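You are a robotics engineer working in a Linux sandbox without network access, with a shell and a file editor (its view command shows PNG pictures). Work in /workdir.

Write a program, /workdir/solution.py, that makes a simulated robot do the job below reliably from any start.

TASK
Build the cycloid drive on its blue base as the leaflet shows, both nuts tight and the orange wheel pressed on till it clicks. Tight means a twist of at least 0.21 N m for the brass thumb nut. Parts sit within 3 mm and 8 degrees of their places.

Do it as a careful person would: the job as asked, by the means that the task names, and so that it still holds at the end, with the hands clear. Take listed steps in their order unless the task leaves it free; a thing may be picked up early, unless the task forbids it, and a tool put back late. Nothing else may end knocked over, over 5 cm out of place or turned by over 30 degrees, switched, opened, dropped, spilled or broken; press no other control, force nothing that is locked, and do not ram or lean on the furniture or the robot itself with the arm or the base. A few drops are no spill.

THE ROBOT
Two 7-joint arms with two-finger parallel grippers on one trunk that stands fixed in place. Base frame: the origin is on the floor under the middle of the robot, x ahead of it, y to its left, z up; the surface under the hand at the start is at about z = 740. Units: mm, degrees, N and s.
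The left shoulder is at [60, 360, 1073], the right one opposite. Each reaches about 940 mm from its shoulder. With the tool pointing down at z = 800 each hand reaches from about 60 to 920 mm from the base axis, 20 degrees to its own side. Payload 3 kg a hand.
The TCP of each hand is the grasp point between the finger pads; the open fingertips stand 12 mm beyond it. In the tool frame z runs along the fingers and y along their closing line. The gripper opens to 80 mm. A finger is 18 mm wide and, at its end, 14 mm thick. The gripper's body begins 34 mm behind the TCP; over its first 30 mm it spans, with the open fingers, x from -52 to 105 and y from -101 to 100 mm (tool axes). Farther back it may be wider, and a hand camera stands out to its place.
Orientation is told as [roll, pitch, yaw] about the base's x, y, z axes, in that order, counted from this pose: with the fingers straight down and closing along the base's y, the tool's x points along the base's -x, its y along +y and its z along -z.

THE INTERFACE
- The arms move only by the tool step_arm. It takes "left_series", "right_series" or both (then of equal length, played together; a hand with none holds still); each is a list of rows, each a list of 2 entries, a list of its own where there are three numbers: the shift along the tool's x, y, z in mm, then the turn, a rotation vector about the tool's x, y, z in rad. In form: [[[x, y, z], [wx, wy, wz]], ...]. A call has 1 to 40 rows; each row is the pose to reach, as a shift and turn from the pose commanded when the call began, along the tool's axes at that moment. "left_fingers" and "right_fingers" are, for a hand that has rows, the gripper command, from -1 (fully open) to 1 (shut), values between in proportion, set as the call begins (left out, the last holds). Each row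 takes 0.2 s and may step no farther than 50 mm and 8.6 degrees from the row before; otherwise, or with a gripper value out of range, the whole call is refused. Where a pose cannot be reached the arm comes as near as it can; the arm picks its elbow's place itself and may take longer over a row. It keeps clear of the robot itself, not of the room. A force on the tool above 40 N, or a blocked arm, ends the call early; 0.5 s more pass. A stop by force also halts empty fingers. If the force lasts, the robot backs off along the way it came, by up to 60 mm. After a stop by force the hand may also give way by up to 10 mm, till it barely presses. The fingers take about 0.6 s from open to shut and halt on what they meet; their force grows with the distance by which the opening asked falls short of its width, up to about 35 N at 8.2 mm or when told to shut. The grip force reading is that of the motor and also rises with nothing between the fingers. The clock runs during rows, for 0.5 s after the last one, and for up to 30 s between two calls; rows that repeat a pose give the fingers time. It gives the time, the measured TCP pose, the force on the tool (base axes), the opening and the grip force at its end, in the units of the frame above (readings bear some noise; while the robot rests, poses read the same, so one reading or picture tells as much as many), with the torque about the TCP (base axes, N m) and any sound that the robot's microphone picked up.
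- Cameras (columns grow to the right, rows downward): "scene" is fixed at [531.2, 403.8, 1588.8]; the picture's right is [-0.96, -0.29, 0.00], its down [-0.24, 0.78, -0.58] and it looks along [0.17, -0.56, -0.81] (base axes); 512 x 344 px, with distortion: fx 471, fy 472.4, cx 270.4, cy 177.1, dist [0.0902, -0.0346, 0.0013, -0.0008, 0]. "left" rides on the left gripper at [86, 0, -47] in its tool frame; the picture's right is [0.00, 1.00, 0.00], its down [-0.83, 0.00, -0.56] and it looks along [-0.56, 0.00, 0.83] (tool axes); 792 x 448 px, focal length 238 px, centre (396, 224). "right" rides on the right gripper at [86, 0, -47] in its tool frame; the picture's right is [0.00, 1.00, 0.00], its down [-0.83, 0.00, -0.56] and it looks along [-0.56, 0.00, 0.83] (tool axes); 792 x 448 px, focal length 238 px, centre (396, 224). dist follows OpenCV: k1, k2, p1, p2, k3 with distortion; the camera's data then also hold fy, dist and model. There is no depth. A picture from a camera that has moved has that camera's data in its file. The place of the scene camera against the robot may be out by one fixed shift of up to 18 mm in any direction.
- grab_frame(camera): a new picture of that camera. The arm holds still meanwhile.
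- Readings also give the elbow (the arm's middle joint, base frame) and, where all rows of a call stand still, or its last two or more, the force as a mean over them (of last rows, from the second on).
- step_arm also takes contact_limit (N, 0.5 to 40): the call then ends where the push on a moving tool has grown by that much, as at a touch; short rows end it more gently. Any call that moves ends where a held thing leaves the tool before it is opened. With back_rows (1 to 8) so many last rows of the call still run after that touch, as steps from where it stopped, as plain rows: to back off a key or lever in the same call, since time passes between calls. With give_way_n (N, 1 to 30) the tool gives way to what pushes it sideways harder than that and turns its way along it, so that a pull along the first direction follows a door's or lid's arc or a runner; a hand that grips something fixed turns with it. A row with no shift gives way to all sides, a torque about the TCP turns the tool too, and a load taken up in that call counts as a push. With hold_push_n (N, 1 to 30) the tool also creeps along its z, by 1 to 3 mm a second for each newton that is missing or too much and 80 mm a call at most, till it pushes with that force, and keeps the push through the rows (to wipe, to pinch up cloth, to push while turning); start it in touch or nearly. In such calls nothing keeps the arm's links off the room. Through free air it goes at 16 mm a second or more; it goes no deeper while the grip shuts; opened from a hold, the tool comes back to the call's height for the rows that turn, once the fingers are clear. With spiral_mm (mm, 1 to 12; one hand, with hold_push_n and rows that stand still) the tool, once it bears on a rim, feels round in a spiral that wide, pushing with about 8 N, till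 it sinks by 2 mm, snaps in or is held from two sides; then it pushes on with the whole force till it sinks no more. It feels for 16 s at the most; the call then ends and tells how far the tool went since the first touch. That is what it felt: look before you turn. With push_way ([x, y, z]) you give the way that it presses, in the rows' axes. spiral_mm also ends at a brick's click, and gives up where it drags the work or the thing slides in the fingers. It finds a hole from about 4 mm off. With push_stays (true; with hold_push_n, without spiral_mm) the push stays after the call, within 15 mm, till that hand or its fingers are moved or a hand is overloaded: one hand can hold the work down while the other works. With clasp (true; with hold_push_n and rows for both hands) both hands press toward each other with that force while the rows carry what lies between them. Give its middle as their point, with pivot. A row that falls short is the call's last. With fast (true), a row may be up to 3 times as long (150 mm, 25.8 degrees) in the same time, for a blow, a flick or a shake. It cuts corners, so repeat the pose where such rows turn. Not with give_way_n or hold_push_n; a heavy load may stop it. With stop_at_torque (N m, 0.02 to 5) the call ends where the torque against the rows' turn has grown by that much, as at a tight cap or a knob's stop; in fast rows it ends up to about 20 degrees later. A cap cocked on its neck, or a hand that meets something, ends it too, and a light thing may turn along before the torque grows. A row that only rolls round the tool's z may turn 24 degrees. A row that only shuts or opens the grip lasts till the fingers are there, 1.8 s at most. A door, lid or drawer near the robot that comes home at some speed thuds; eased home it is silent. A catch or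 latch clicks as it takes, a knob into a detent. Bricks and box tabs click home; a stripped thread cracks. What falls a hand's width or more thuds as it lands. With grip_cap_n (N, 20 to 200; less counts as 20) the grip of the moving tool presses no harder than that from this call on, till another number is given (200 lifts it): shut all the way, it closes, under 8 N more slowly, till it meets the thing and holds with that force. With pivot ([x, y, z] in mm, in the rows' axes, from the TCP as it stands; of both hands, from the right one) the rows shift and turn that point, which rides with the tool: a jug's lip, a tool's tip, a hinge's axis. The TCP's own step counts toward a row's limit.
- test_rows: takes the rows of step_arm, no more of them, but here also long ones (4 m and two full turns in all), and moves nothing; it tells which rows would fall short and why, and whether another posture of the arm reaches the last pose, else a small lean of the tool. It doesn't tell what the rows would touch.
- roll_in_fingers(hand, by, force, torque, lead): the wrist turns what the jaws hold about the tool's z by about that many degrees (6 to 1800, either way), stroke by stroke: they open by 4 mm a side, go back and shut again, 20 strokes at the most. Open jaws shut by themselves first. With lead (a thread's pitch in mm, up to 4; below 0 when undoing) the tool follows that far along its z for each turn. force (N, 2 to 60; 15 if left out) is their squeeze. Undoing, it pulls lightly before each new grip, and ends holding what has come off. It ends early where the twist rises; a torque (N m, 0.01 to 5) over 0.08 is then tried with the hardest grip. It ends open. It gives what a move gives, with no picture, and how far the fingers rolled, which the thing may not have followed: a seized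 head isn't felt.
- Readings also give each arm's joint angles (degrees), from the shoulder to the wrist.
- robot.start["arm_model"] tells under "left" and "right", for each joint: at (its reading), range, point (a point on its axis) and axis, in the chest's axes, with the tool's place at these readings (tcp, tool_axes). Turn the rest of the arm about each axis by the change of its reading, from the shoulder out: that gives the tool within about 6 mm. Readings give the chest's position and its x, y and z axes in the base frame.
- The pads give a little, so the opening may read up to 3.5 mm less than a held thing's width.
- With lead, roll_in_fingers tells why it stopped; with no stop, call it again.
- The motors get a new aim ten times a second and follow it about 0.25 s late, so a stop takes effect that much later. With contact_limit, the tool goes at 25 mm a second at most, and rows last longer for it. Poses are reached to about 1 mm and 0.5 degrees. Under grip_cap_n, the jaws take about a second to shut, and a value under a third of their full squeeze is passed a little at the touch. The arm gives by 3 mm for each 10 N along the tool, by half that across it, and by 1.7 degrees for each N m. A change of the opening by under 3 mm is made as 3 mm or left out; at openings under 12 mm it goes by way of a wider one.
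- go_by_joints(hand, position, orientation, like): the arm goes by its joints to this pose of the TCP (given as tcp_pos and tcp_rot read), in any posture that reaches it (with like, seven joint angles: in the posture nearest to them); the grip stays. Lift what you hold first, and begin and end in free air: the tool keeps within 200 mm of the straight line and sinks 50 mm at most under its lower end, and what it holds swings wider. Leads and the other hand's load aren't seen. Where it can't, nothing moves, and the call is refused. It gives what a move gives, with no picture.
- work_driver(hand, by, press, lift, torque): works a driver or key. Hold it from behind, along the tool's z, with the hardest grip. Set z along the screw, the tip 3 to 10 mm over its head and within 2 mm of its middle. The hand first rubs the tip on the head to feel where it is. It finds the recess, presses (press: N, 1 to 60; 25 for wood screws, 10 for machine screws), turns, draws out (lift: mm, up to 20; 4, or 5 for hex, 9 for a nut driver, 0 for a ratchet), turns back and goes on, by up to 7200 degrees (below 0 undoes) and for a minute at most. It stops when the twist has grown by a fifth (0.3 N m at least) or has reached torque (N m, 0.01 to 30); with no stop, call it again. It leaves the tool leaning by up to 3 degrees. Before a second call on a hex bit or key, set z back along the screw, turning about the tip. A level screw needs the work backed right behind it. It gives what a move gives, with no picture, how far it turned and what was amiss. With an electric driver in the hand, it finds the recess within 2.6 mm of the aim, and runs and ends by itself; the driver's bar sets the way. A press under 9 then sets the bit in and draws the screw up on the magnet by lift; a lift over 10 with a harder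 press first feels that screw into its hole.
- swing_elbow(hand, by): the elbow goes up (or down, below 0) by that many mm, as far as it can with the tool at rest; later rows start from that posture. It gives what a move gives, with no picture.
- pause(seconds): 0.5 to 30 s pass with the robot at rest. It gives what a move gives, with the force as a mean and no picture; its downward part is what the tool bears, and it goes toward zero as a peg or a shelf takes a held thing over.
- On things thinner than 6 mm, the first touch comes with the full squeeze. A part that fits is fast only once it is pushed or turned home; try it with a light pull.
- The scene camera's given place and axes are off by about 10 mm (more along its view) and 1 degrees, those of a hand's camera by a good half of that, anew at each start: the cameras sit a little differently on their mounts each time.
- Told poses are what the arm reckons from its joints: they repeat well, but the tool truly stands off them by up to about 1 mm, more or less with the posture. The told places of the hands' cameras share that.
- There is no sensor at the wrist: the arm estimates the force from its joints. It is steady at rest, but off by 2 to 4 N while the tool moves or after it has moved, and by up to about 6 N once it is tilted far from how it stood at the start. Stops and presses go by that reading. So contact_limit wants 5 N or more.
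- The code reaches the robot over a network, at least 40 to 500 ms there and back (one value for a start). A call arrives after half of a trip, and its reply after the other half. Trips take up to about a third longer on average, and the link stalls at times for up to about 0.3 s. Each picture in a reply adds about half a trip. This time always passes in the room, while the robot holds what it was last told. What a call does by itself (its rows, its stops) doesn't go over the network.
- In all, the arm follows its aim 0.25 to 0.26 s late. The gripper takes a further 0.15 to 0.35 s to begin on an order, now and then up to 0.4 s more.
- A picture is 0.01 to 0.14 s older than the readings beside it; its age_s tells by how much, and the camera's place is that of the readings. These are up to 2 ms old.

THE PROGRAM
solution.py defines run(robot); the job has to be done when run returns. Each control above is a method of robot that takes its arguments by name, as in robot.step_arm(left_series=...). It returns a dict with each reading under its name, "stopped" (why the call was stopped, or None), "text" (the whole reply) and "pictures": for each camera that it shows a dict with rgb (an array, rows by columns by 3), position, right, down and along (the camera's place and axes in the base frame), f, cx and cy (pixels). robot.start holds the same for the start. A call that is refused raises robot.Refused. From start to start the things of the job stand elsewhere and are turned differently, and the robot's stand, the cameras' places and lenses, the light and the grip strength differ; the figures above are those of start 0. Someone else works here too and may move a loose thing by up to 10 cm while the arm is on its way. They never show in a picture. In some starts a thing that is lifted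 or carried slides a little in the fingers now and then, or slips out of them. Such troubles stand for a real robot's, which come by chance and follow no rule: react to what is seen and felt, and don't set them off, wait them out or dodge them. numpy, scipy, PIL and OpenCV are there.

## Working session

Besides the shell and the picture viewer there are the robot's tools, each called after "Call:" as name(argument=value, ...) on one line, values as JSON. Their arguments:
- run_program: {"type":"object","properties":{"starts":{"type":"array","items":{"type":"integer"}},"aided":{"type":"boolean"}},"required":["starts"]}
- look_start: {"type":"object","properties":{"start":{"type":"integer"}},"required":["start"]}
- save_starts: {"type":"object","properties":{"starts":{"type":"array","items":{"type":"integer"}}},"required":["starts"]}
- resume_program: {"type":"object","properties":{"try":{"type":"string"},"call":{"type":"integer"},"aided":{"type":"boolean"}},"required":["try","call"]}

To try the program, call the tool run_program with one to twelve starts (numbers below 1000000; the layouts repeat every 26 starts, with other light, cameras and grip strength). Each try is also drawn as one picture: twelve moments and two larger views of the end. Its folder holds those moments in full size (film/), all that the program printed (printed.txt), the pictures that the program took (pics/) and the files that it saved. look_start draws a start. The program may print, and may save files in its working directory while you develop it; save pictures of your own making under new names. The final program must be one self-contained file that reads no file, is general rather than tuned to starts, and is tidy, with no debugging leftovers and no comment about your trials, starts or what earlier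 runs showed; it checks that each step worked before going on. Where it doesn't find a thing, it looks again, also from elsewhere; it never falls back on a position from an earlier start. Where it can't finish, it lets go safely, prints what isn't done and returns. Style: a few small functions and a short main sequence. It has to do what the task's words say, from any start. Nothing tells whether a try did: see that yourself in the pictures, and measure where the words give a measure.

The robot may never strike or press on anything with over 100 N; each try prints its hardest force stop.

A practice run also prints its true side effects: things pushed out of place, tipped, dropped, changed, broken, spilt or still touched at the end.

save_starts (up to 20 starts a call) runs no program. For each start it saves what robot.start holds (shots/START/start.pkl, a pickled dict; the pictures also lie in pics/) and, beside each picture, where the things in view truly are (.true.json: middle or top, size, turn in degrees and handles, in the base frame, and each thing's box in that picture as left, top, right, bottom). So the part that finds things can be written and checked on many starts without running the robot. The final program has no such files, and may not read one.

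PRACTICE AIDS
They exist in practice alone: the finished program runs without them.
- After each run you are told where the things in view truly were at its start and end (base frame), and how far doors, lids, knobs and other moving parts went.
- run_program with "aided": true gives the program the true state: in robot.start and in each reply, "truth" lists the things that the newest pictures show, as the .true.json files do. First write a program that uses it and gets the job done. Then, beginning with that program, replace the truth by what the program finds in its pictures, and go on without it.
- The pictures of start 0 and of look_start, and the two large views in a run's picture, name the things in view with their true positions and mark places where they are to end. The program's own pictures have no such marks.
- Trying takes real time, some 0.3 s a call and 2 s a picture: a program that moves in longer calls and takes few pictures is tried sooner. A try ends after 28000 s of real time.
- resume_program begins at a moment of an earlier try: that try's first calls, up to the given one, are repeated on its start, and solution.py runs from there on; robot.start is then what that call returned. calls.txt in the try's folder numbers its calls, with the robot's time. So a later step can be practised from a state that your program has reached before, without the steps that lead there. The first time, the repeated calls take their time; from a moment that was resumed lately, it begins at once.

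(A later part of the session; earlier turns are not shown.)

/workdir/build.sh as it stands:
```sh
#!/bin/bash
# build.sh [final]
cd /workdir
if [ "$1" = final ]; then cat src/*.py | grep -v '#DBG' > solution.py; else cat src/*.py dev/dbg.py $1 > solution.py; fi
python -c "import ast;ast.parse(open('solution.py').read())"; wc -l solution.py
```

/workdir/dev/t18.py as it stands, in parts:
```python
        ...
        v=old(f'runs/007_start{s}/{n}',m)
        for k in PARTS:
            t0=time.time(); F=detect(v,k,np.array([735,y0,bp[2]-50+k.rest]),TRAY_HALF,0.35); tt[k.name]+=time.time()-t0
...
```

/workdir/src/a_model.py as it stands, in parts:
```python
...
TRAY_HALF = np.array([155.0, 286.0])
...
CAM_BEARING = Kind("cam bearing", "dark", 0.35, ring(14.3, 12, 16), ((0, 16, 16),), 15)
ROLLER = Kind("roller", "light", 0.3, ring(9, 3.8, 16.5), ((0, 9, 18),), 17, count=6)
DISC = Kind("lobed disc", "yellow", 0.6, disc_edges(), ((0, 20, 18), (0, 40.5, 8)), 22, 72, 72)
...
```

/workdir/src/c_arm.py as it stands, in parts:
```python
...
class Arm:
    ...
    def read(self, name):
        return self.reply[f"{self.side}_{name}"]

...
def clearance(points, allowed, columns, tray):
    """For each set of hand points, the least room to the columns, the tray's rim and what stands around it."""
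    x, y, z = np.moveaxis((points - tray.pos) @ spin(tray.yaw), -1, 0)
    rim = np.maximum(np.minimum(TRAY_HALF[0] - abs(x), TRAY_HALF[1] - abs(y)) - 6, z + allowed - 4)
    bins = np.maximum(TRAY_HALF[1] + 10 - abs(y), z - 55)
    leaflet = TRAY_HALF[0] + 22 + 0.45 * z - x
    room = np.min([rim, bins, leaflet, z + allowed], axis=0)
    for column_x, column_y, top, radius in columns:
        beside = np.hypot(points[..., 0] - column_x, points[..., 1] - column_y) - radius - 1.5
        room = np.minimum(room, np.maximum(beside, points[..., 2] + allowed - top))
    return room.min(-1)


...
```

View /workdir/pics/a.png

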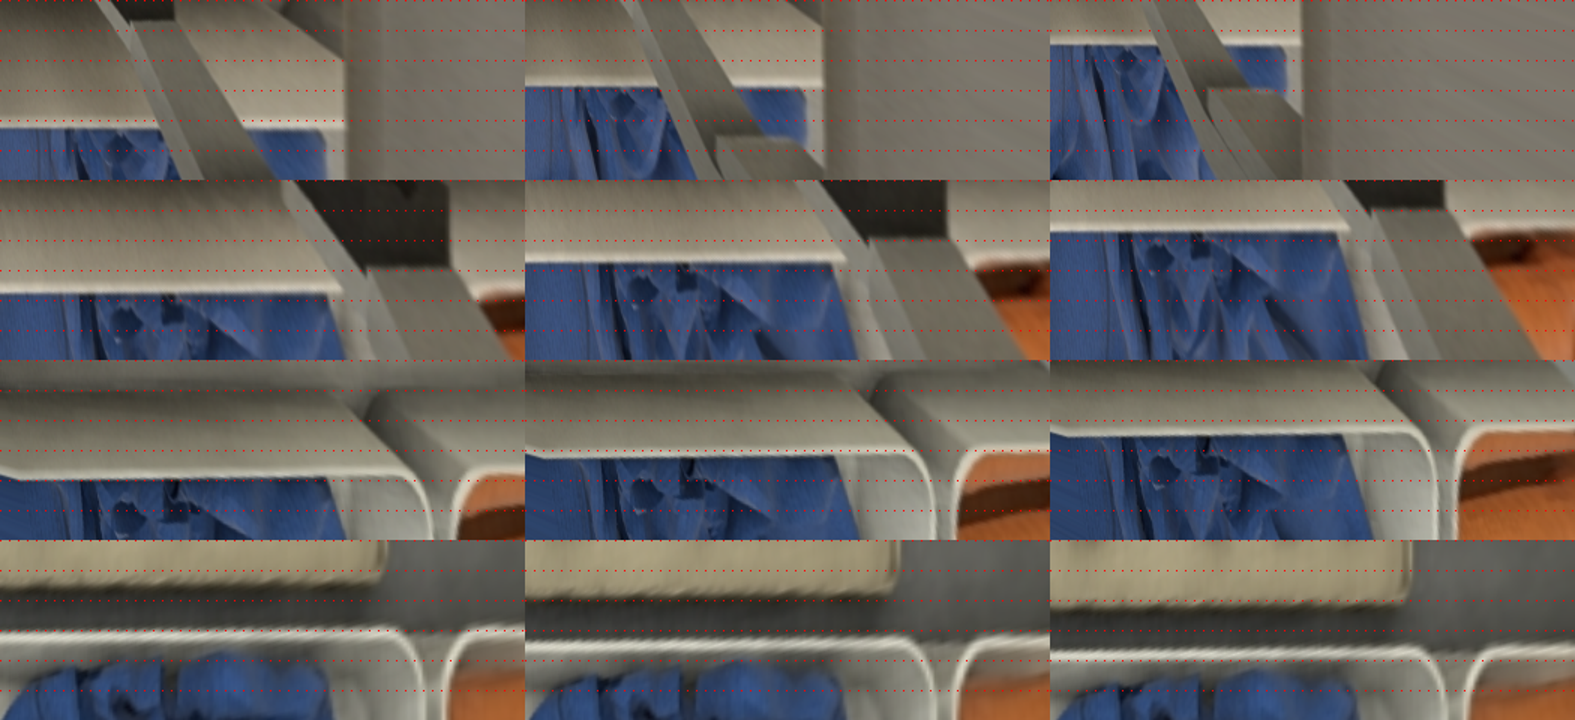

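```bash
cd /workdir && python - <<'EOF'
p='src/c_arm.py'; s=open(p).read()
s=s.replace("np.maximum(TRAY_HALF[1] + 10 - abs(y), z - 55)","np.maximum(TRAY_HALF[1] + 16 - abs(y), z - 46)")
s=s.replace("leaflet = TRAY_HALF[0] + 22 + 0.45 * z - x","leaflet = np.maximum(TRAY_HALF[0] + 22 + 0.45 * z - x, y - 260)")
open(p,'w').write(s)
p='src/a_model.py'; s=open(p).read()
s=s.replace("((0, 9, 18),), 17, count=6)","((0, 9, 18),), 20.5, count=6)")
open(p,'w').write(s)
EOF
V=1 python dev/t22.py 0 1 3 8; python dev/t22.py 2 4 5 6 7 9 10 11 12 13 14 15 16 17 18 19 20 21 22 23 24 25 | sed 's/cam([^)]*) //g; s/rol([^)]*) //g' | cut -c1-150
```

```text
0 -125.0 2 cam(0,-12,-12|1) cam(0,66,0|3) rol(16,48,0|19) >l(-4,-162,-18|11)[738.0, 128.0] rol(8,0,72|12) >r(-28,204,120|52)[738.0, 128.0] rol(0,78,78|4) >l(0,-18,0|0)[690.0, 208.0] rol(0,-6,-6|2) >l(-20,-198,-180|32)[738.0, 128.0] rol(0,-18,6|1) >l(-12,-192,-96|21)[738.0, 128.0] rol(0,-18,0|1) >r(0,0,0|2)[818.0, -192.0] lob(-8,-60,-60|20) hub(0,18,-2|2) spa(8,0,78|13) spa(16,60,90|21) bri(0,60,60|5) top(0,0,0|5) nut(0,0,96|2) nut(0,96,96|1) whe(0,84,0|2)
1 -75.0 3 cam(8,-12,-12|9) cam(0,66,0|3) >l(-4,-138,-18|12)[722.0, 96.0] rol(8,-6,6|15) >l(0,-18,-12|1)[722.0, 96.0] rol(8,-6,66|22) >l(20,-54,0|27)[722.0, 96.0] rol(0,-72,-72|8) >l(0,-12,-12|1)[722.0, 96.0] rol(0,-72,-6|2) >l(-12,-198,-228|30)[722.0, 96.0] rol(0,-12,6|1) >l(8,-12,-6|14)[722.0, 96.0] rol(0,-12,0|1) lob(8,-36,120|27) hub(0,0,0|2) spa(16,6,72|21) >l(0,-6,0|0)[625.0, 239.0] spa(0,72,84|4) bri(0,60,60|5) top(0,0,0|5) nut(0,0,96|2) nut(8,60,60|10) whe:?
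3 -175.0 2 cam(0,-12,-12|1) cam(0,-66,0|2) rol(8,42,0|10) rol(16,0,96|22) >l(-4,-156,0|10)[690.0, 240.0] rol(0,84,78|3) >r(-24,204,108|33)[754.0, 128.0] rol(0,66,-6|3) >r(-28,204,114|45)[754.0, 144.0] rol(0,54,6|3) >l(-16,-192,-192|36)[754.0, 144.0] rol(0,-24,0|1) >r(0,0,0|0)[818.0, -208.0] lob(-8,-60,-60|20) hub(0,0,0|1) spa(0,0,84|5) spa(8,84,84|11) bri(0,60,60|5) top(0,102,0|10) nut(0,0,96|2) nut(0,96,96|0) whe:?
8 -275.0 1 cam(0,-12,-12|1) cam(0,-66,0|2) rol(0,36,0|1) rol(0,18,72|5) rol(8,60,78|12) rol(8,24,78|18) rol(16,24,84|23) >r(24,48,24|30)[770.0, 208.0] rol(0,0,0|0) lob(-8,138,62|34) hub(0,0,0|1) spa(0,-78,-84|5) spa(0,-72,-84|4) bri(0,-60,-60|5) top(0,6,0|5) nut(0,0,96|2) nut(0,96,96|0) whe:?
2 -175.0 2 >l(-4|10) >r(-24|33) >r(-28|45) >l(-16|36) lob(-8|26) hub(0|1) spa(0|5) spa(8|11) bri(0|5) top(0|5) nut(0|2) nut(0|0) whe:?
4 -175.0 2 >l(-4|10) >r(-24|33) >r(-28|45) >l(-16|36) lob(-8|28) hub(0|1) spa(0|5) spa(8|11) bri(0|5) top(0|5) nut(0|2) nut(0|0) whe:?
5 -175.0 2 >l(-4|10) >r(-24|33) >r(-28|45) >l(-16|36) >r(0|0) lob(-8|20) hub(0|1) spa(0|5) spa(8|11) bri(0|5) top(0|5) nut(0|2) nut(0|0) whe:?
6 -175.0 2 >l(-4|10) >r(-24|33) >r(-28|45) >l(-16|36) lob(-8|23) hub(0|1) spa(0|5) spa(8|11) bri(0|5) top(0|5) nut(0|2) nut(0|0) whe:?
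7 -75.0 3 >l(-4|12) >l(0|1) >l(20|27) >l(0|1) >l(-12|30) >l(8|14) >r(0|0) lob(-8|22) hub(0|1) spa(16|21) >l(0|0) spa(0|4) bri(0|5) top(0|5) nut(0|2) n
9 -175.0 2 >l(-4|10) >r(-24|33) >r(-28|45) >l(-16|36) lob(-8|27) hub(0|1) spa(0|5) spa(8|11) bri(0|5) top(0|5) nut(0|2) nut(0|0) whe:?
10 -125.0 2 >l(-4|11) >r(-28|52) >l(0|0) >l(-20|32) >l(-12|21) >r(0|0) lob(-8|20) hub(0|1) spa(8|13) spa(16|21) bri(0|5) top(0|5) nut(0|2) nut(0|1) wh
11 -175.0 2 >l(-4|10) >r(-24|33) >r(-28|45) >l(-16|36) >r(0|0) lob(-8|20) hub(0|1) spa(0|5) spa(8|11) bri(0|5) top(0|5) nut(0|2) nut(0|0) whe:?
12 -175.0 2 >l(-4|10) >r(-24|33) >r(-28|45) >l(-16|36) lob(8|34) hub(0|2) spa(0|5) spa(8|11) bri(0|5) top(0|11) nut(0|2) nut(0|0) whe:?
13 -275.0 1 >r(24|30) lob(8|28) hub(0|2) spa(0|5) spa(0|3) bri(0|5) top(0|5) nut(0|2) nut(0|0) whe:?
14 -175.0 2 >l(-4|10) >r(-24|33) >r(-28|45) >l(-16|36) >r(0|0) lob(-8|20) hub(0|1) spa(0|5) spa(8|11) bri(0|5) top(0|5) nut(0|2) nut(0|0) whe:?
15 -75.0 3 >l(-4|12) >l(0|1) >l(20|27) >l(0|1) >l(-12|30) >l(8|14) lob(-8|22) hub(0|1) spa(16|21) >l(0|0) spa(0|4) bri(0|5) top(0|6) nut(0|2) nut(8|10
16 -275.0 1 >r(24|30) >r(0|0) lob(-8|20) hub(0|1) spa(0|5) spa(0|4) bri(0|5) top(0|5) nut(0|2) nut(0|0) whe:?
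17 -175.0 2 >l(-4|10) >r(-24|33) >r(-28|45) >l(-16|36) lob(8|35) hub(0|2) spa(0|5) spa(8|11) bri(0|5) top(0|5) nut(0|2) nut(0|0) whe:?
18 -125.0 2 >l(-4|11) >r(-28|52) >l(0|0) >l(-20|32) >l(-12|21) >r(0|0) lob(-8|20) hub(0|1) spa(8|13) spa(16|21) bri(0|5) top(0|5) nut(0|2) nut(0|1) wh
19 -275.0 1 >r(24|30) >r(0|0) lob(-8|20) hub(0|1) spa(0|5) spa(0|4) bri(0|5) top(0|5) nut(0|2) nut(0|0) whe:?
20 -175.0 1 >l(-4|10) >r(-24|33) >r(-28|45) >l(-16|36) lob(-8|23) hub(0|1) spa(0|5) spa(8|11) bri(0|5) top(0|5) nut(0|2) nut(0|0) whe:?
21 -125.0 2 >l(-4|11) >r(-28|52) >l(0|0) >l(-20|32) >l(-12|21) >r(0|0) lob(-8|20) hub(0|1) spa(8|13) spa(16|21) bri(0|5) top(0|5) nut(0|2) nut(0|1) wh
22 -125.0 3 >l(-4|11) >r(-28|52) >l(0|0) >l(-20|32) >l(-12|21) >r(0|1) lob(-8|22) hub(0|1) spa(8|13) spa(16|21) bri(0|5) top(0|6) nut(0|2) nut(0|1) wh
23 -175.0 1 >l(-4|10) >r(-24|33) >r(-28|45) >l(-16|36) lob(-8|20) hub(0|1) spa(0|5) spa(8|11) bri(0|5) top(8|13) nut(0|2) nut(0|0) whe:?
24 -175.0 2 >l(-4|10) >r(-24|33) >r(-28|45) >l(-16|36) lob(8|23) hub(0|2) spa(0|5) spa(8|11) bri(0|5) top(0|8) nut(0|2) nut(0|0) whe:?
25 -175.0 2 >l(-4|10) >r(-24|33) >r(-28|45) >l(-16|36) lob(-8|24) hub(0|1) spa(0|5) spa(8|11) bri(0|5) top(0|5) nut(0|2) nut(0|0) whe:?
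```

```bash
cd /workdir && sed -i 's/^for k in PARTS:$/for k in PARTS:\n    if not R[k.name]: print(k.name,sorted(FP[k.name],key=lambda x:-x[0])); continue/' dev/t18.py && time python dev/t18.py 2>&1 | cut -c1-260
```

```text
bridge 24 score [0.71 0.78 0.78] 0.88 err [ 0.44  0.5  -0.06] [0.33 0.5  0.11] t 0.18
    FP []
lobed disc 12 score [0.92 0.93 0.94] 0.95 err [ 0.19  1.35 -0.04] [1.58 1.48 0.38] t 0.19
    FP []
hub 12 score [0.92 0.97 0.98] 0.99 err [-1.43  0.56 -0.  ] [0.34 0.54 0.  ] t 0.04
    FP []
wheel [(np.float32(0.96), 24, 'sv0', array([ 647., -230.])), (np.float32(0.95), 8, 'sv0', array([ 634., -207.])), (np.float32(0.94), 1, 'sv0', array([ 632., -231.])), (np.float32(0.93), 5, 'sv0', array([ 634., -210.])), (np.float32(0.91), 4, 'sv0', array([ 685
top bearing 14 score [0.94 0.95 0.97] 0.99 err [ 0.2   0.48 -0.  ] [0.19 0.38 0.  ] t 0.15
    FP [(np.float32(0.43), 0, 'sv2', array([ 770., -208.])), (np.float32(0.43), 6, 'sv2', array([ 847., -125.])), (np.float32(0.43), 23, 'sv2', array([ 706., -214.]))]
cam 12 score [0.96 0.96 0.96] 0.97 err [ 0.27 -0.3  -0.  ] [0.25 0.58 0.  ] t 0.07
    FP [(np.float32(0.5), 0, 'sv0', array([ 601., -119.])), (np.float32(0.47), 1, 'sv0', array([ 693., -112.])), (np.float32(0.44), 10, 'sv0', array([ 698., -103.]))]
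nut 24 score [0.86 0.87 0.89] 0.94 err [ 0.66 -0.02  0.  ] [0.55 0.66 0.  ] t 0.14
    FP [(np.float32(0.73), 4, 'sv2', array([ 806., -149.])), (np.float32(0.71), 0, 'sv0', array([ 858., -165.])), (np.float32(0.69), 23, 'sv0', array([ 834., -176.]))]
cam bearing 12 score [0.92 0.99 1.  ] 0.99 err [ 0.74 -0.36  0.  ] [0.5  0.91 0.  ] t 0.22
    FP [(np.float32(0.48), 23, 'sv2', array([ 778., -156.])), (np.float32(0.46), 6, 'sv2', array([641.,  -1.])), (np.float32(0.44), 8, 'sv2', array([641.,  -2.]))]
roller 72 score [0.93 0.97 0.98] 1.0 err [ 0.34 -0.54 -0.  ] [0.32 0.71 0.  ] t 1.08
    FP [(np.float32(0.73), 4, 'sv2', array([ 825., -141.])), (np.float32(0.72), 1, 'sv2', array([ 838., -141.])), (np.float32(0.71), 5, 'sv2', array([ 821., -101.]))]
spacer 24 score [1. 1. 1.] 1.0 err [-0.11 -0.72 -0.  ] [0.28 0.8  0.  ] t 0.4
    FP [(np.float32(0.52), 5, 'sv0', array([ 623., -141.])), (np.float32(0.46), 6, 'sv0', array([ 742., -142.])), (np.float32(0.44), 4, 'sv2', array([631., 235.]))]
real	1m1.301s
user	1m1.180s
sys	0m0.255s
```

```bash
cd /workdir && ./build.sh
```

```text
1070 solution.py
```

Call:
run_program(starts=[0,3,8], aided=true)

```text
start 0: the program ran to its end; ended at 467 s after 287 calls; force stops 0; side effects: none; picture: runs/015_start0/film.png
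truly, at the start (base frame, mm): ring roller middle [845.0, 115.0, 755.0], turned -90.0 degrees; ring roller middle [845.0, 63.0, 755.0], turned -90.0 degrees; ring roller middle [845.0, 11.0, 755.0], turned -90.0 degrees; ring roller middle [793.0, 115.0, 755.0], turned -90.0 degrees; ring roller middle [793.0, 63.0, 755.0], turned -90.0 degrees; ring roller middle [793.0, 11.0, 755.0], turned -90.0 degrees; bridge spacer middle [735.0, 115.0, 759.0], turned -90.0 degrees; bridge spacer middle [735.0, 63.0, 759.0], turned -90.0 degrees; eccentric cam middle [735.0, 11.0, 755.0], turned -90.0 degrees; cam bearing middle [635.0, 110.0, 754.0], turned 180.0 degrees; lobed disc middle [841.0, -285.0, 755.0], turned -63.0 degrees; output hub middle [734.0, -258.0, 771.0], turned 2.0 degrees; bearing bridge middle [640.0, -125.0, 760.0], turned -90.0 degrees; top bearing middle [600.0, -241.0, 751.0], turned 93.0 degrees; brass thumb nut middle [630.0, 50.0, 753.0], turned 180.0 degrees; brass thumb nut middle [670.0, 0.0, 753.0], turned 180.0 degrees
truly, at the end (base frame, mm): ring roller middle [845.0, 115.0, 755.0], turned -90.0 degrees; ring roller middle [845.0, 63.0, 755.0], turned -90.0 degrees; ring roller middle [813.0, -164.0, 805.0], turned -173.0 degrees; ring roller middle [728.0, 33.0, 755.0], turned -80.0 degrees; ring roller middle [811.0, -85.0, 805.0], turned 127.0 degrees; ring roller middle [835.0, -124.0, 805.0], turned -138.0 degrees; bridge spacer middle [735.0, 115.0, 759.0], turned -90.0 degrees; bridge spacer middle [760.0, -109.0, 804.0], turned -9.0 degrees; eccentric cam middle [793.0, -125.0, 805.0], turned -89.0 degrees; cam bearing middle [793.0, -125.0, 804.0], turned -173.0 degrees; lobed disc middle [841.0, -285.0, 755.0], turned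 -63.0 degrees; output hub middle [734.0, -258.0, 771.0], turned 2.0 degrees; bearing bridge middle [640.0, -125.0, 760.0], turned -90.0 degrees; top bearing middle [600.0, -241.0, 751.0], turned 93.0 degrees; brass thumb nut middle [630.0, 50.0, 753.0], turned 180.0 degrees; brass thumb nut middle [670.0, 0.0, 753.0], turned 180.0 degrees
Stopped: the roller does not go onto its place. Not done: bridge, lobed disc, hub, wheel, top bearing, nut, roller, spacer.

start 3: the program ran to its end; ended at 416 s after 212 calls; force stops 0; side effects: none; picture: runs/015_start3/film.png
truly, at the start (base frame, mm): ring roller middle [845.0, 65.0, 755.0], turned -90.0 degrees; ring roller middle [845.0, 13.0, 755.0], turned -90.0 degrees; ring roller middle [845.0, -39.0, 755.0], turned -90.0 degrees; ring roller middle [793.0, 65.0, 755.0], turned -90.0 degrees; ring roller middle [793.0, 13.0, 755.0], turned -90.0 degrees; ring roller middle [793.0, -39.0, 755.0], turned -90.0 degrees; bridge spacer middle [735.0, 65.0, 759.0], turned -90.0 degrees; bridge spacer middle [735.0, 13.0, 759.0], turned -90.0 degrees; eccentric cam middle [735.0, -39.0, 755.0], turned -90.0 degrees; cam bearing middle [635.0, 60.0, 754.0], turned 180.0 degrees; lobed disc middle [818.0, -376.0, 755.0], turned -75.0 degrees; output hub middle [717.0, -375.0, 771.0], turned -90.0 degrees; bearing bridge middle [640.0, -175.0, 760.0], turned -90.0 degrees; top bearing middle [761.0, -300.0, 751.0], turned 173.0 degrees; brass thumb nut middle [630.0, 0.0, 753.0], turned 180.0 degrees; brass thumb nut middle [670.0, -50.0, 753.0], turned 180.0 degrees
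truly, at the end (base frame, mm): ring roller middle [744.0, -175.0, 805.0], turned -60.0 degrees; ring roller middle [767.0, -215.0, 805.0], turned -48.0 degrees; ring roller middle [767.0, -135.0, 805.0], turned 120.0 degrees; ring roller middle [813.0, -215.0, 805.0], turned 42.0 degrees; ring roller middle [813.0, -135.0, 805.0], turned 7.0 degrees; ring roller middle [836.0, -175.0, 805.0], turned -133.0 degrees; bridge spacer middle [735.0, 65.0, 759.0], turned -90.0 degrees; bridge spacer middle [735.0, 13.0, 759.0], turned -90.0 degrees; eccentric cam middle [794.0, -175.0, 805.0], turned -90.0 degrees; cam bearing middle [794.0, -175.0, 804.0], turned -175.0 degrees; lobed disc middle [818.0, -376.0, 755.0], turned -75.0 degrees; output hub middle [717.0, -375.0, 771.0], turned -90.0 degrees; bearing bridge middle [640.0, -175.0, 760.0], turned -90.0 degrees; top bearing middle [761.0, -300.0, 751.0], turned 173.0 degrees; brass thumb nut middle [630.0, 0.0, 753.0], turned 180.0 degrees; brass thumb nut middle [670.0, -50.0, 753.0], turned 180.0 degrees
Stopped: no lobed disc is to be found where a hand can take it. Not done: bridge, lobed disc, hub, wheel, top bearing, nut, spacer.

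start 8: the program ran to its end; ended at 139 s after 82 calls; force stops 1, the hardest at 40 N; side effects: none; picture: runs/015_start8/film.png
truly, at the start (base frame, mm): ring roller middle [845.0, -35.0, 755.0], turned -90.0 degrees; ring roller middle [845.0, -87.0, 755.0], turned -90.0 degrees; ring roller middle [845.0, -139.0, 755.0], turned -90.0 degrees; ring roller middle [793.0, -35.0, 755.0], turned -90.0 degrees; ring roller middle [793.0, -87.0, 755.0], turned -90.0 degrees; ring roller middle [793.0, -139.0, 755.0], turned -90.0 degrees; bridge spacer middle [735.0, -35.0, 759.0], turned -90.0 degrees; bridge spacer middle [735.0, -87.0, 759.0], turned -90.0 degrees; eccentric cam middle [735.0, -139.0, 755.0], turned -90.0 degrees; cam bearing middle [635.0, -40.0, 754.0], turned 180.0 degrees; lobed disc middle [850.0, -462.0, 755.0], turned 130.0 degrees; output hub middle [717.0, -475.0, 771.0], turned -90.0 degrees; bearing bridge middle [640.0, -275.0, 760.0], turned -90.0 degrees; top bearing middle [717.0, -397.0, 751.0], turned -117.0 degrees; brass thumb nut middle [630.0, -100.0, 753.0], turned 180.0 degrees; brass thumb nut middle [670.0, -150.0, 753.0], turned 180.0 degrees
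truly, at the end (base frame, mm): ring roller middle [845.0, -35.0, 755.0], turned -90.0 degrees; ring roller middle [845.0, -87.0, 755.0], turned -90.0 degrees; ring roller middle [845.0, -139.0, 755.0], turned -90.0 degrees; ring roller middle [793.0, -35.0, 755.0], turned -90.0 degrees; ring roller middle [793.0, -87.0, 755.0], turned -90.0 degrees; ring roller middle [793.0, -139.0, 755.0], turned -90.0 degrees; bridge spacer middle [735.0, -35.0, 759.0], turned -90.0 degrees; bridge spacer middle [735.0, -87.0, 759.0], turned -90.0 degrees; eccentric cam middle [736.0, -138.0, 755.0], turned -90.0 degrees; cam bearing middle [635.0, -40.0, 754.0], turned 180.0 degrees; lobed disc middle [850.0, -462.0, 755.0], turned 130.0 degrees; output hub middle [717.0, -475.0, 771.0], turned -90.0 degrees; bearing bridge middle [640.0, -275.0, 760.0], turned -90.0 degrees; top bearing middle [717.0, -397.0, 751.0], turned -117.0 degrees; brass thumb nut middle [630.0, -100.0, 753.0], turned 180.0 degrees; brass thumb nut middle [670.0, -150.0, 753.0], turned 180.0 degrees
Trying again: something is in the way at the cam.
Trying again: something is in the way at the cam.
Trying again: something is in the way at the cam.
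Trying again: something is in the way at the cam.
Trying again: the fingers did not shut on the cam.
Stopped: the cam does not go onto its place. Not done: bridge, lobed disc, hub, wheel, top bearing, cam, nut, cam bearing, roller, spacer.
```

```bash
cd /workdir && head -52 runs/015_start8/log.txt | cut -c1-260
```

```text
1 2.6 l travel 6 {'fast': 1} [500.3, 430.1, 991.8] [0.0, 0.0, -0.1] F [0.5, 0.1, -0.3] Tz 0.01 o 80.0 0.1 
2 4.4 r travel 6 {'fast': 1, 'fingers': -1.0} [639.7, -179.2, 1001.6] [0.0, 0.0, -0.1] F [1.1, 2.1, -0.2] Tz 0.04 o 80.0 0.1 
3 shot 0 find_kit
# kit <base [ 790.85 -275.42  796.  ] 0.3 s0.80> <tray [ 736.35 -177.68  746.  ] -0.0 s0.45>
4 8.6 r travel 7 {'fast': 1, 'fingers': -1.0} [775.9, -275.0, 902.3] [-0.1, 0.0, -0.1] F [0.7, -0.8, -2.2] Tz -0.02 o 80.0 0.0 
5 shot 1 calibrate
6 10.8 r travel 7 {'fast': 1, 'fingers': -1.0} [785.9, -261.5, 902.0] [0.2, 0.1, -69.7] F [-0.4, 0.2, -0.1] Tz 0.03 o 80.0 0.1 
7 shot 2 calibrate
8 13.6 r travel 10 {'fast': 1, 'fingers': -1.0} [785.5, -289.7, 902.7] [-0.1, -0.1, 70.0] F [0.6, 1.1, 0.0] Tz -0.03 o 80.0 0.1 
9 shot 3 calibrate
10 16.1 r travel 8 {'fast': 1, 'fingers': -1.0} [804.8, -280.2, 901.8] [0.2, 0.2, 159.7] F [0.6, -1.9, 0.5] Tz -0.06 o 80.0 0.0 
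11 shot 4 calibrate
# mount right [-0.18 -0.78 -3.59  0.04 -0.67  1.16 -0.01] <base [ 790.33 -275.31  788.29] -1.4 s0.54>
12 23.8 r travel 10 {'fast': 1, 'fingers': -1.0} [681.2, -337.6, 902.5] [-0.1, 0.0, 0.0] F [-1.6, 1.6, -2.0] Tz -0.07 o 80.0 0.1 
13 shot 5 survey
# new <bridge [ 641.96 -274.03  748.29] 88.7 s0.95>
# new <hub [ 712.61 -474.28  738.29] 0.0 s0.92>
# new <top bearing [ 715.71 -397.76  738.29] 0.0 s1.00>
# new <cam [ 740.04 -140.14  738.29] 0.0 s0.98>
# new <nut [ 674.43 -150.19  738.29] 0.0 s0.96>
# new <nut [635.9  -99.58 738.29] 0.0 s0.94>
# new <nut [ 814.12 -465.13  738.29] 0.0 s0.73>
# new <roller [ 798.52 -140.83  738.29] 0.0 s1.00>
# new <roller [ 851.28 -141.72  738.29] 0.0 s1.00>
# new <roller [854.05 -36.93 738.29] 0.0 s1.00>
# new <roller [801.23 -36.34 738.29] 0.0 s1.00>
# new <roller [799.82 -88.67 738.29] 0.0 s0.99>
# new <roller [852.73 -89.28 738.29] 0.0 s0.98>
14 27.6 r travel 8 {'fast': 1, 'fingers': -1.0} [680.5, -18.1, 902.4] [-0.2, 0.0, 0.0] F [-1.8, -1.5, -0.4] Tz -0.14 o 80.0 0.1 
15 shot 6 survey
# new <cam bearing [634.86 -38.7  738.29] 0.0 s1.00>
# new <roller [793.19 -37.68 738.29] 0.0 s1.00>
# new <roller [845.78 -39.17 738.29] 0.0 s1.00>
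# new <roller [844.53 -91.26 738.29] 0.0 s1.00>
# new <spacer [733.2  -87.99 738.29] 0.0 s1.00>
# new <spacer [734.37 -36.24 738.29] 0.0 s1.00>
16 30.7 r travel 5 {'fast': 1, 'fingers': -1.0} [626.2, -177.6, 902.0] [0.1, 0.2, 0.1] F [0.3, -0.1, 0.2] Tz 0.0 o 80.0 0.0 
17 shot 7 survey
# new <lobed disc [ 843.26 -469.99  738.29] -33.9 s0.90>
18 34.1 r travel 6 {'fast': 1, 'fingers': -1.0} [797.2, -327.9, 901.7] [0.0, 0.0, 70.3] F [-2.0, 1.2, -1.7] Tz 0.02 o 80.0 0.1 
19 shot 8 survey
20 37.9 r travel 9 {'fast': 1, 'fingers': -1.0} [766.1, -27.3, 903.0] [0.2, 0.1, -59.8] F [0.0, -0.1, -1.1] Tz -0.02 o 80.0 0.0 
21 shot 9 survey
# new <bridge [ 634.12 -272.37  748.29] 88.6 s0.82>
# new <roller [791.71 -87.64 738.29] 0.0 s1.00>
# new <roller [ 843.11 -141.41  738.29] 0.0 s1.00>
22 42.5 r travel 14 {'fast': 1, 'fingers': -1.0} [796.3, -327.7, 901.9] [0.1, 0.0, 169.9] F [0.2, 0.6, 0.4] Tz 0.0 o 80.0 0.0 
23 shot 10 survey
# new <cam bearing [ 640.18 -270.84  738.29] 0.0 s0.71>
24 45.7 r travel 8 {'fast': 1, 'fingers': -1.0} [766.6, -27.1, 902.4] [0.2, 0.0, 169.9] F [-1.5, -0.3, -1.7] Tz -0.06 o 80.0 0.0 
25 shot 11 survey
# new <roller [ 790.51 -139.79  738.29] 0.0 s1.00>
```

View /workdir/runs/015_start0/film.png

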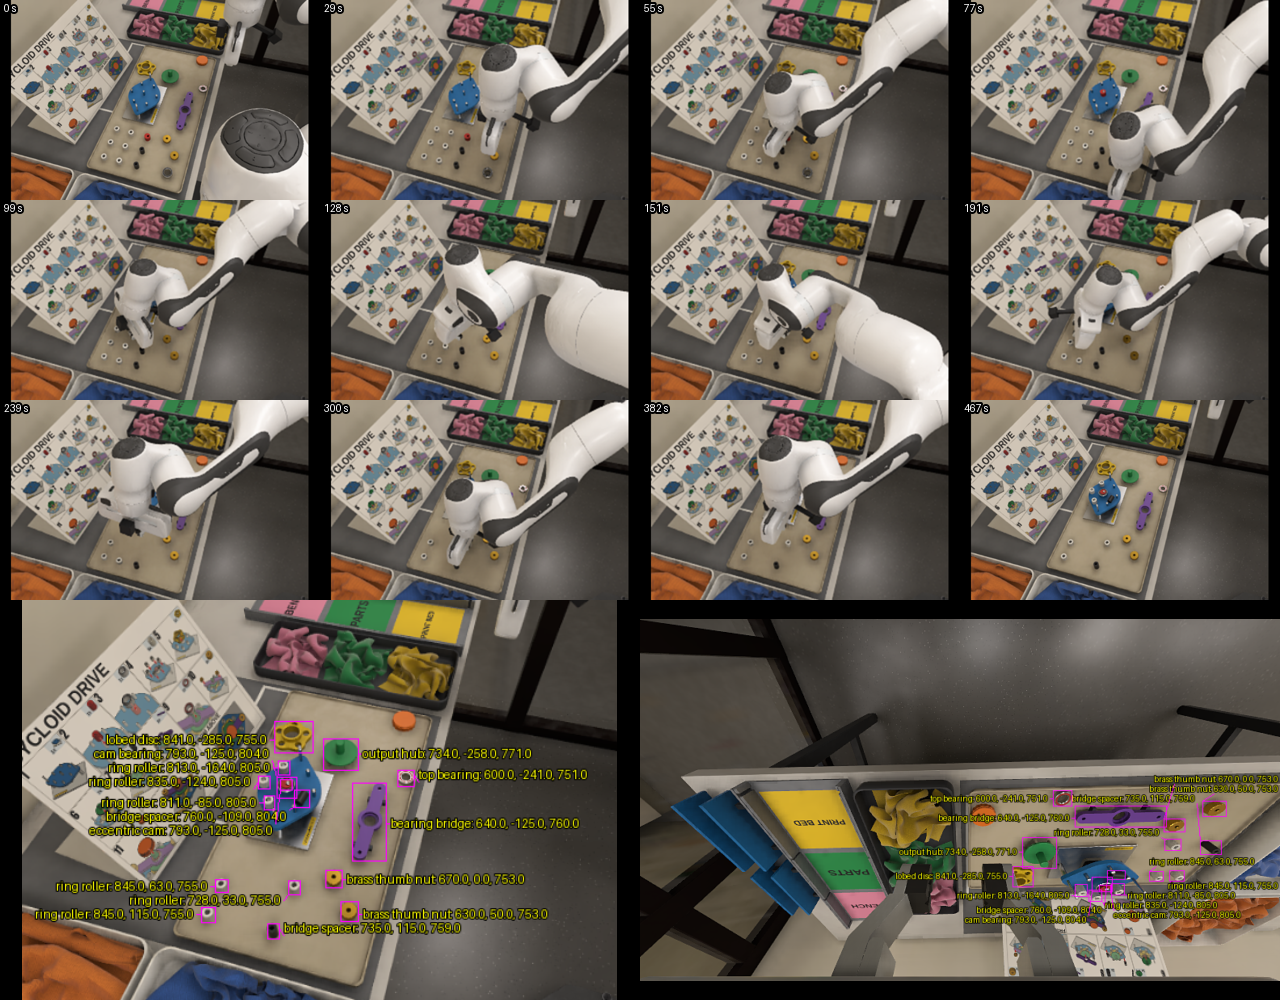

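```bash
cd /workdir && grep '^#' runs/015_start0/log.txt | cut -c1-170 | grep -v '^# base' | head -120
```

```text
# kit <base [ 789.1 -126.   796. ] 0.1 s0.80> <tray [734.7   31.96 746.  ] 0.3 s0.45>
# mount right [ 1.92 -0.62 -5.79 -0.16 -0.09  0.18  0.12] <base [ 790.22 -126.45  795.24] 0.1 s0.77>
# new <bridge [ 640.4  -126.49  755.24] -89.9 s0.92>
# new <hub [ 732.67 -258.03  745.24] 0.0 s0.92>
# new <top bearing [ 600.93 -242.18  745.24] 0.0 s0.80>
# new <cam [735.07   9.51 745.24] 0.0 s0.99>
# new <nut [670.01  -1.98 745.24] 0.0 s0.96>
# new <nut [630.04  47.88 745.24] 0.0 s0.95>
# new <cam bearing [634.92 107.92 745.24] 0.0 s1.00>
# new <roller [793.37   9.98 745.24] 0.0 s1.00>
# new <roller [846.13 114.73 745.24] 0.0 s1.00>
# new <roller [793.62 114.25 745.24] 0.0 s1.00>
# new <roller [846.01  62.3  745.24] 0.0 s1.00>
# new <roller [793.37  62.18 745.24] 0.0 s1.00>
# new <spacer [734.59  60.96 745.24] 0.0 s1.00>
# new <spacer [735.42 114.24 745.24] 0.0 s1.00>
# new <roller [846.35   9.88 745.24] 0.0 s1.00>
# new <cam bearing [ 639.05 -126.66  745.24] 0.0 s0.74>
# new <roller [727.61 124.93 745.24] 0.0 s0.77>
# MOUNT cam [3.45 0.   0.  ]
# plan right <cam [735.07   9.51 745.24] 0.0 s0.99> [ 793.67 -126.44  795.24] 0 -12.00 -11.88 4.12
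# close <cam [734.99   9.43 745.24] -1.2 s0.96> [-0.08 -0.08  0.  ]
# hold <cam [ 793.32 -126.43  886.49] -1.2 s0.87> [-0.47 -0.08  0.24] 0.00
# insert 0 -0.14 [-0.15  0.03 -0.14]
# seated <cam [ 794.   -126.53  795.37] -0.1 s1.00> [0.02 0.14 0.21] 0.00
# MOUNT cam bearing [3.45 0.13 0.  ]
# plan right <cam bearing [634.92 107.92 745.24] 0.0 s1.00> [ 793.98 -126.53  795.16] 0 -6.00 0.00 0.24
# close <cam bearing [634.69 108.83 745.24] 0.0 s1.00> [-0.23  0.91 -0.  ]
# hold <cam bearing [ 794.05 -126.95  886.34] 5.9 s0.98> [-0.08 -0.15  0.1 ] 0.00
# insert 0 0.12 [-0.16  0.2   0.12]
# seated <cam bearing [ 793.94 -126.46  795.18] -0.1 s1.00> [0.14 0.02 0.11] 0.00
# MOUNT roller [46.  0.  0.]
# plan right <roller [793.37   9.98 745.24] 0.0 s1.00> [ 836.35 -126.67  795.07] 16 48.00 0.00 18.43
# close <roller [792.99   9.18 745.24] 0.0 s1.00> [-0.38 -0.8   0.  ]
# new <roller [735.87 130.77 745.24] 0.0 s0.83>
# plan right <roller [792.99   9.18 745.24] 0.0 s1.00> [ 836.35 -126.67  795.07] 16 48.00 0.00 18.04
# close <roller [793.07   9.05 745.24] 0.0 s1.00> [ 0.08 -0.13  0.  ]
# hold <roller [ 836.86 -127.26  880.72] -47.7 s0.48> [ 0.04 -0.07  1.87] 0.00
# insert 0 1.86 [0.02 0.41 1.86]
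# seated <roller [ 836.22 -126.77  795.63] 0.2 s0.94> [-0.11 -0.07  0.55] 0.00
# MOUNT roller [23.   39.84  0.  ]
# plan right <roller [735.87 130.77 745.24] 0.0 s0.83> [690.4   80.69 745.24] -28 234.00 126.00 63.76
# close <roller [739.84 123.42 745.24] 0.0 s0.19> [ 3.97 -7.36  0.  ]
# plan left <roller [727.61 124.93 745.24] 0.0 s0.77> [690.4   80.69 745.24] 0 -54.00 0.00 3.40
# mount left [-4.73 -5.24 -7.68 -0.02  0.5  -0.03  0.12] <base [ 790.13 -126.1   795.01] 0.2 s0.69>
# close <roller [725.03 127.05 745.24] 0.0 s0.22> [-2.57  2.12  0.  ]
# plan left <roller [793.37  62.18 745.24] 0.0 s1.00> [738.88   0.98 745.24] -4 -162.00 -18.00 10.42
# close <roller [793.12  62.55 745.24] 0.0 s0.99> [-0.25  0.38  0.  ]
# plan right <roller [738.88   0.98 745.24] 143.8 s0.00> [813.16 -86.96 795.09] 8 0.00 72.00 12.32
# close <roller [739.83  -0.25 745.24] 143.8 s0.98> [ 0.95 -1.23  0.  ]
# hold <roller [813.15 -88.07 880.39] 215.7 s0.61> [-0.05  0.06  0.45] 0.00
# insert 0 -0.23 [-0.39 -0.14 -0.23]
# seated <roller [813.77 -87.03 795.01] 0.1 s0.90> [ 0.18 -0.28 -0.1 ] 0.00
# MOUNT roller [ 23.   -39.84  -0.  ]
# plan right <roller [846.35   9.88 745.24] 0.0 s1.00> [738.88   0.98 745.24] -28 204.00 120.00 51.39
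# close <roller [845.55  10.07 745.24] 0.0 s1.00> [-0.8   0.19  0.  ]
# plan right <roller [738.88   0.98 745.24] -84.3 s0.00> [ 813.69 -166.42  795.11] 0 78.00 78.00 3.96
# close <roller [739.11   1.12 745.24] -84.3 s1.00> [0.23 0.14 0.  ]
# new <roller [736.31  73.36 745.24] 0.0 s0.72>
# plan right <roller [739.11   1.12 745.24] -84.3 s0.00> [ 813.69 -166.42  795.11] 0 78.00 78.00 3.12
# close <roller [739.23   1.09 745.24] -84.3 s1.00> [ 0.12 -0.02  0.  ]
# hold <roller [ 814.   -167.05  883.13] -84.2 s0.65> [-0.16 -0.13  1.39] 0.00
# insert 0 -0.97 [-0.43 -0.22 -0.97]
# seated <roller [ 813.11 -166.29  795.49] 0.1 s0.88> [ 0.03 -0.15  0.37] 0.00
# MOUNT roller [-23.    39.84   0.  ]
# plan right <roller [736.31  73.36 745.24] 0.0 s0.72> [767.01 -86.51 795.12] 8 84.00 78.00 18.37
# close <roller [736.44  68.85 745.24] 0.0 s0.57> [ 0.14 -4.51 -0.  ]
# hold <roller [766.91 -86.46 882.7 ] -5.8 s0.21> [-0.01 -0.14  1.76] 0.00
# insert 0 -0.69 [-1.73 -3.96 -0.69]
# seated <roller [767.06 -86.27 793.12] 0.2 s0.21> [-0.15 -0.04 -1.98] 0.00
# seated <roller [767.07 -86.87 796.55] 0.3 s0.16> [ 0.04 -0.31  1.44] 0.00
# seated <roller [768.28 -86.97 788.  ] 0.1 s0.78> [ 1.1  -0.63 -7.1 ] 0.00
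# seated <roller [767.5  -86.92 796.85] 0.2 s0.18> [-0.01 -0.06  1.66] 0.00
# new <bridge [ 640.7  -126.38  755.24] -89.9 s0.93>
# new <hub [ 733.13 -258.    745.24] 0.0 s0.92>
# new <top bearing [ 601.03 -242.47  745.24] 0.0 s0.91>
# new <nut [670.12  -1.78 745.24] 0.0 s0.96>
# new <nut [630.11  48.2  745.24] 0.0 s0.95>
# new <roller [846.18 114.84 745.24] 0.0 s1.00>
# new <roller [846.04  62.62 745.24] 0.0 s1.00>
# new <roller [793.81 114.71 745.24] 0.0 s0.95>
# new <spacer [735.54 114.49 745.24] 0.0 s1.00>
# MOUNT roller [-23.    39.84   0.  ]
# plan left <roller [793.81 114.71 745.24] 0.0 s0.95> [722.69  32.88 745.24] 0 0.00 0.00 0.00
# close <roller [793.02 114.69 745.24] 0.0 s1.00> [-0.8  -0.02  0.  ]
# plan right <roller [722.69  32.88 745.24] 0.0 s0.00> [767.51 -86.86 795.19] 0 -6.00 -6.00 0.53
# close <roller [722.92  31.55 745.24] 0.0 s0.97> [ 0.23 -1.34  0.  ]
# hold <roller [767.42 -87.22 881.63] 0.0 s0.63> [-0.15  0.02  0.99] 0.00
# insert 0 19.25 [-1.23  5.35 19.25]
# insert 0 6.45 [-0.03  0.15  6.45]
# MOUNT roller [-23.    39.84   0.  ]
# plan right <roller [722.92  31.55 745.24] -0.2 s0.00> [767.19 -86.7  795.2 ] 0 -6.00 -6.00 0.42
# close <roller [722.97  30.28 745.24] -0.2 s0.96> [ 0.05 -1.27  0.  ]
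# hold <roller [767.   -86.09 883.41] -0.2 s0.59> [-0.14 -0.21  0.97] 0.00
# insert 0 7.62 [-0.13 -0.76  7.62]
# insert 0 7.32 [-1.63 -0.36  7.32]
# MOUNT roller [-23.    39.84   0.  ]
# plan right <roller [722.97  30.28 745.24] 0.1 s0.00> [766.99 -86.64 795.23] 0 -6.00 -6.00 0.39
# close <roller [725.02  30.51 745.24] 0.1 s0.97> [2.06 0.23 0.  ]
# hold <roller [766.04 -87.03 881.22] -0.0 s0.62> [-0.1  -0.18  0.07] 0.00
# insert 0 6.48 [-1.8  -0.11  6.48]
# insert 0 6.48 [-0.8  -0.61  6.48]
# MOUNT roller [-23.    39.84   0.  ]
# plan right <roller [725.02  30.51 745.24] -0.1 s0.00> [766.16 -86.86 795.26] 0 -6.00 -6.00 0.27
# close <roller [725.31  30.95 745.24] -0.1 s0.96> [0.29 0.44 0.  ]
# hold <roller [764.83 -86.72 882.26] -0.1 s0.63> [-0.14 -0.27  0.92] 0.00
# insert 0 6.97 [-0.64 -0.22  6.97]
# insert 0 7.17 [-0.74 -0.42  7.17]
```

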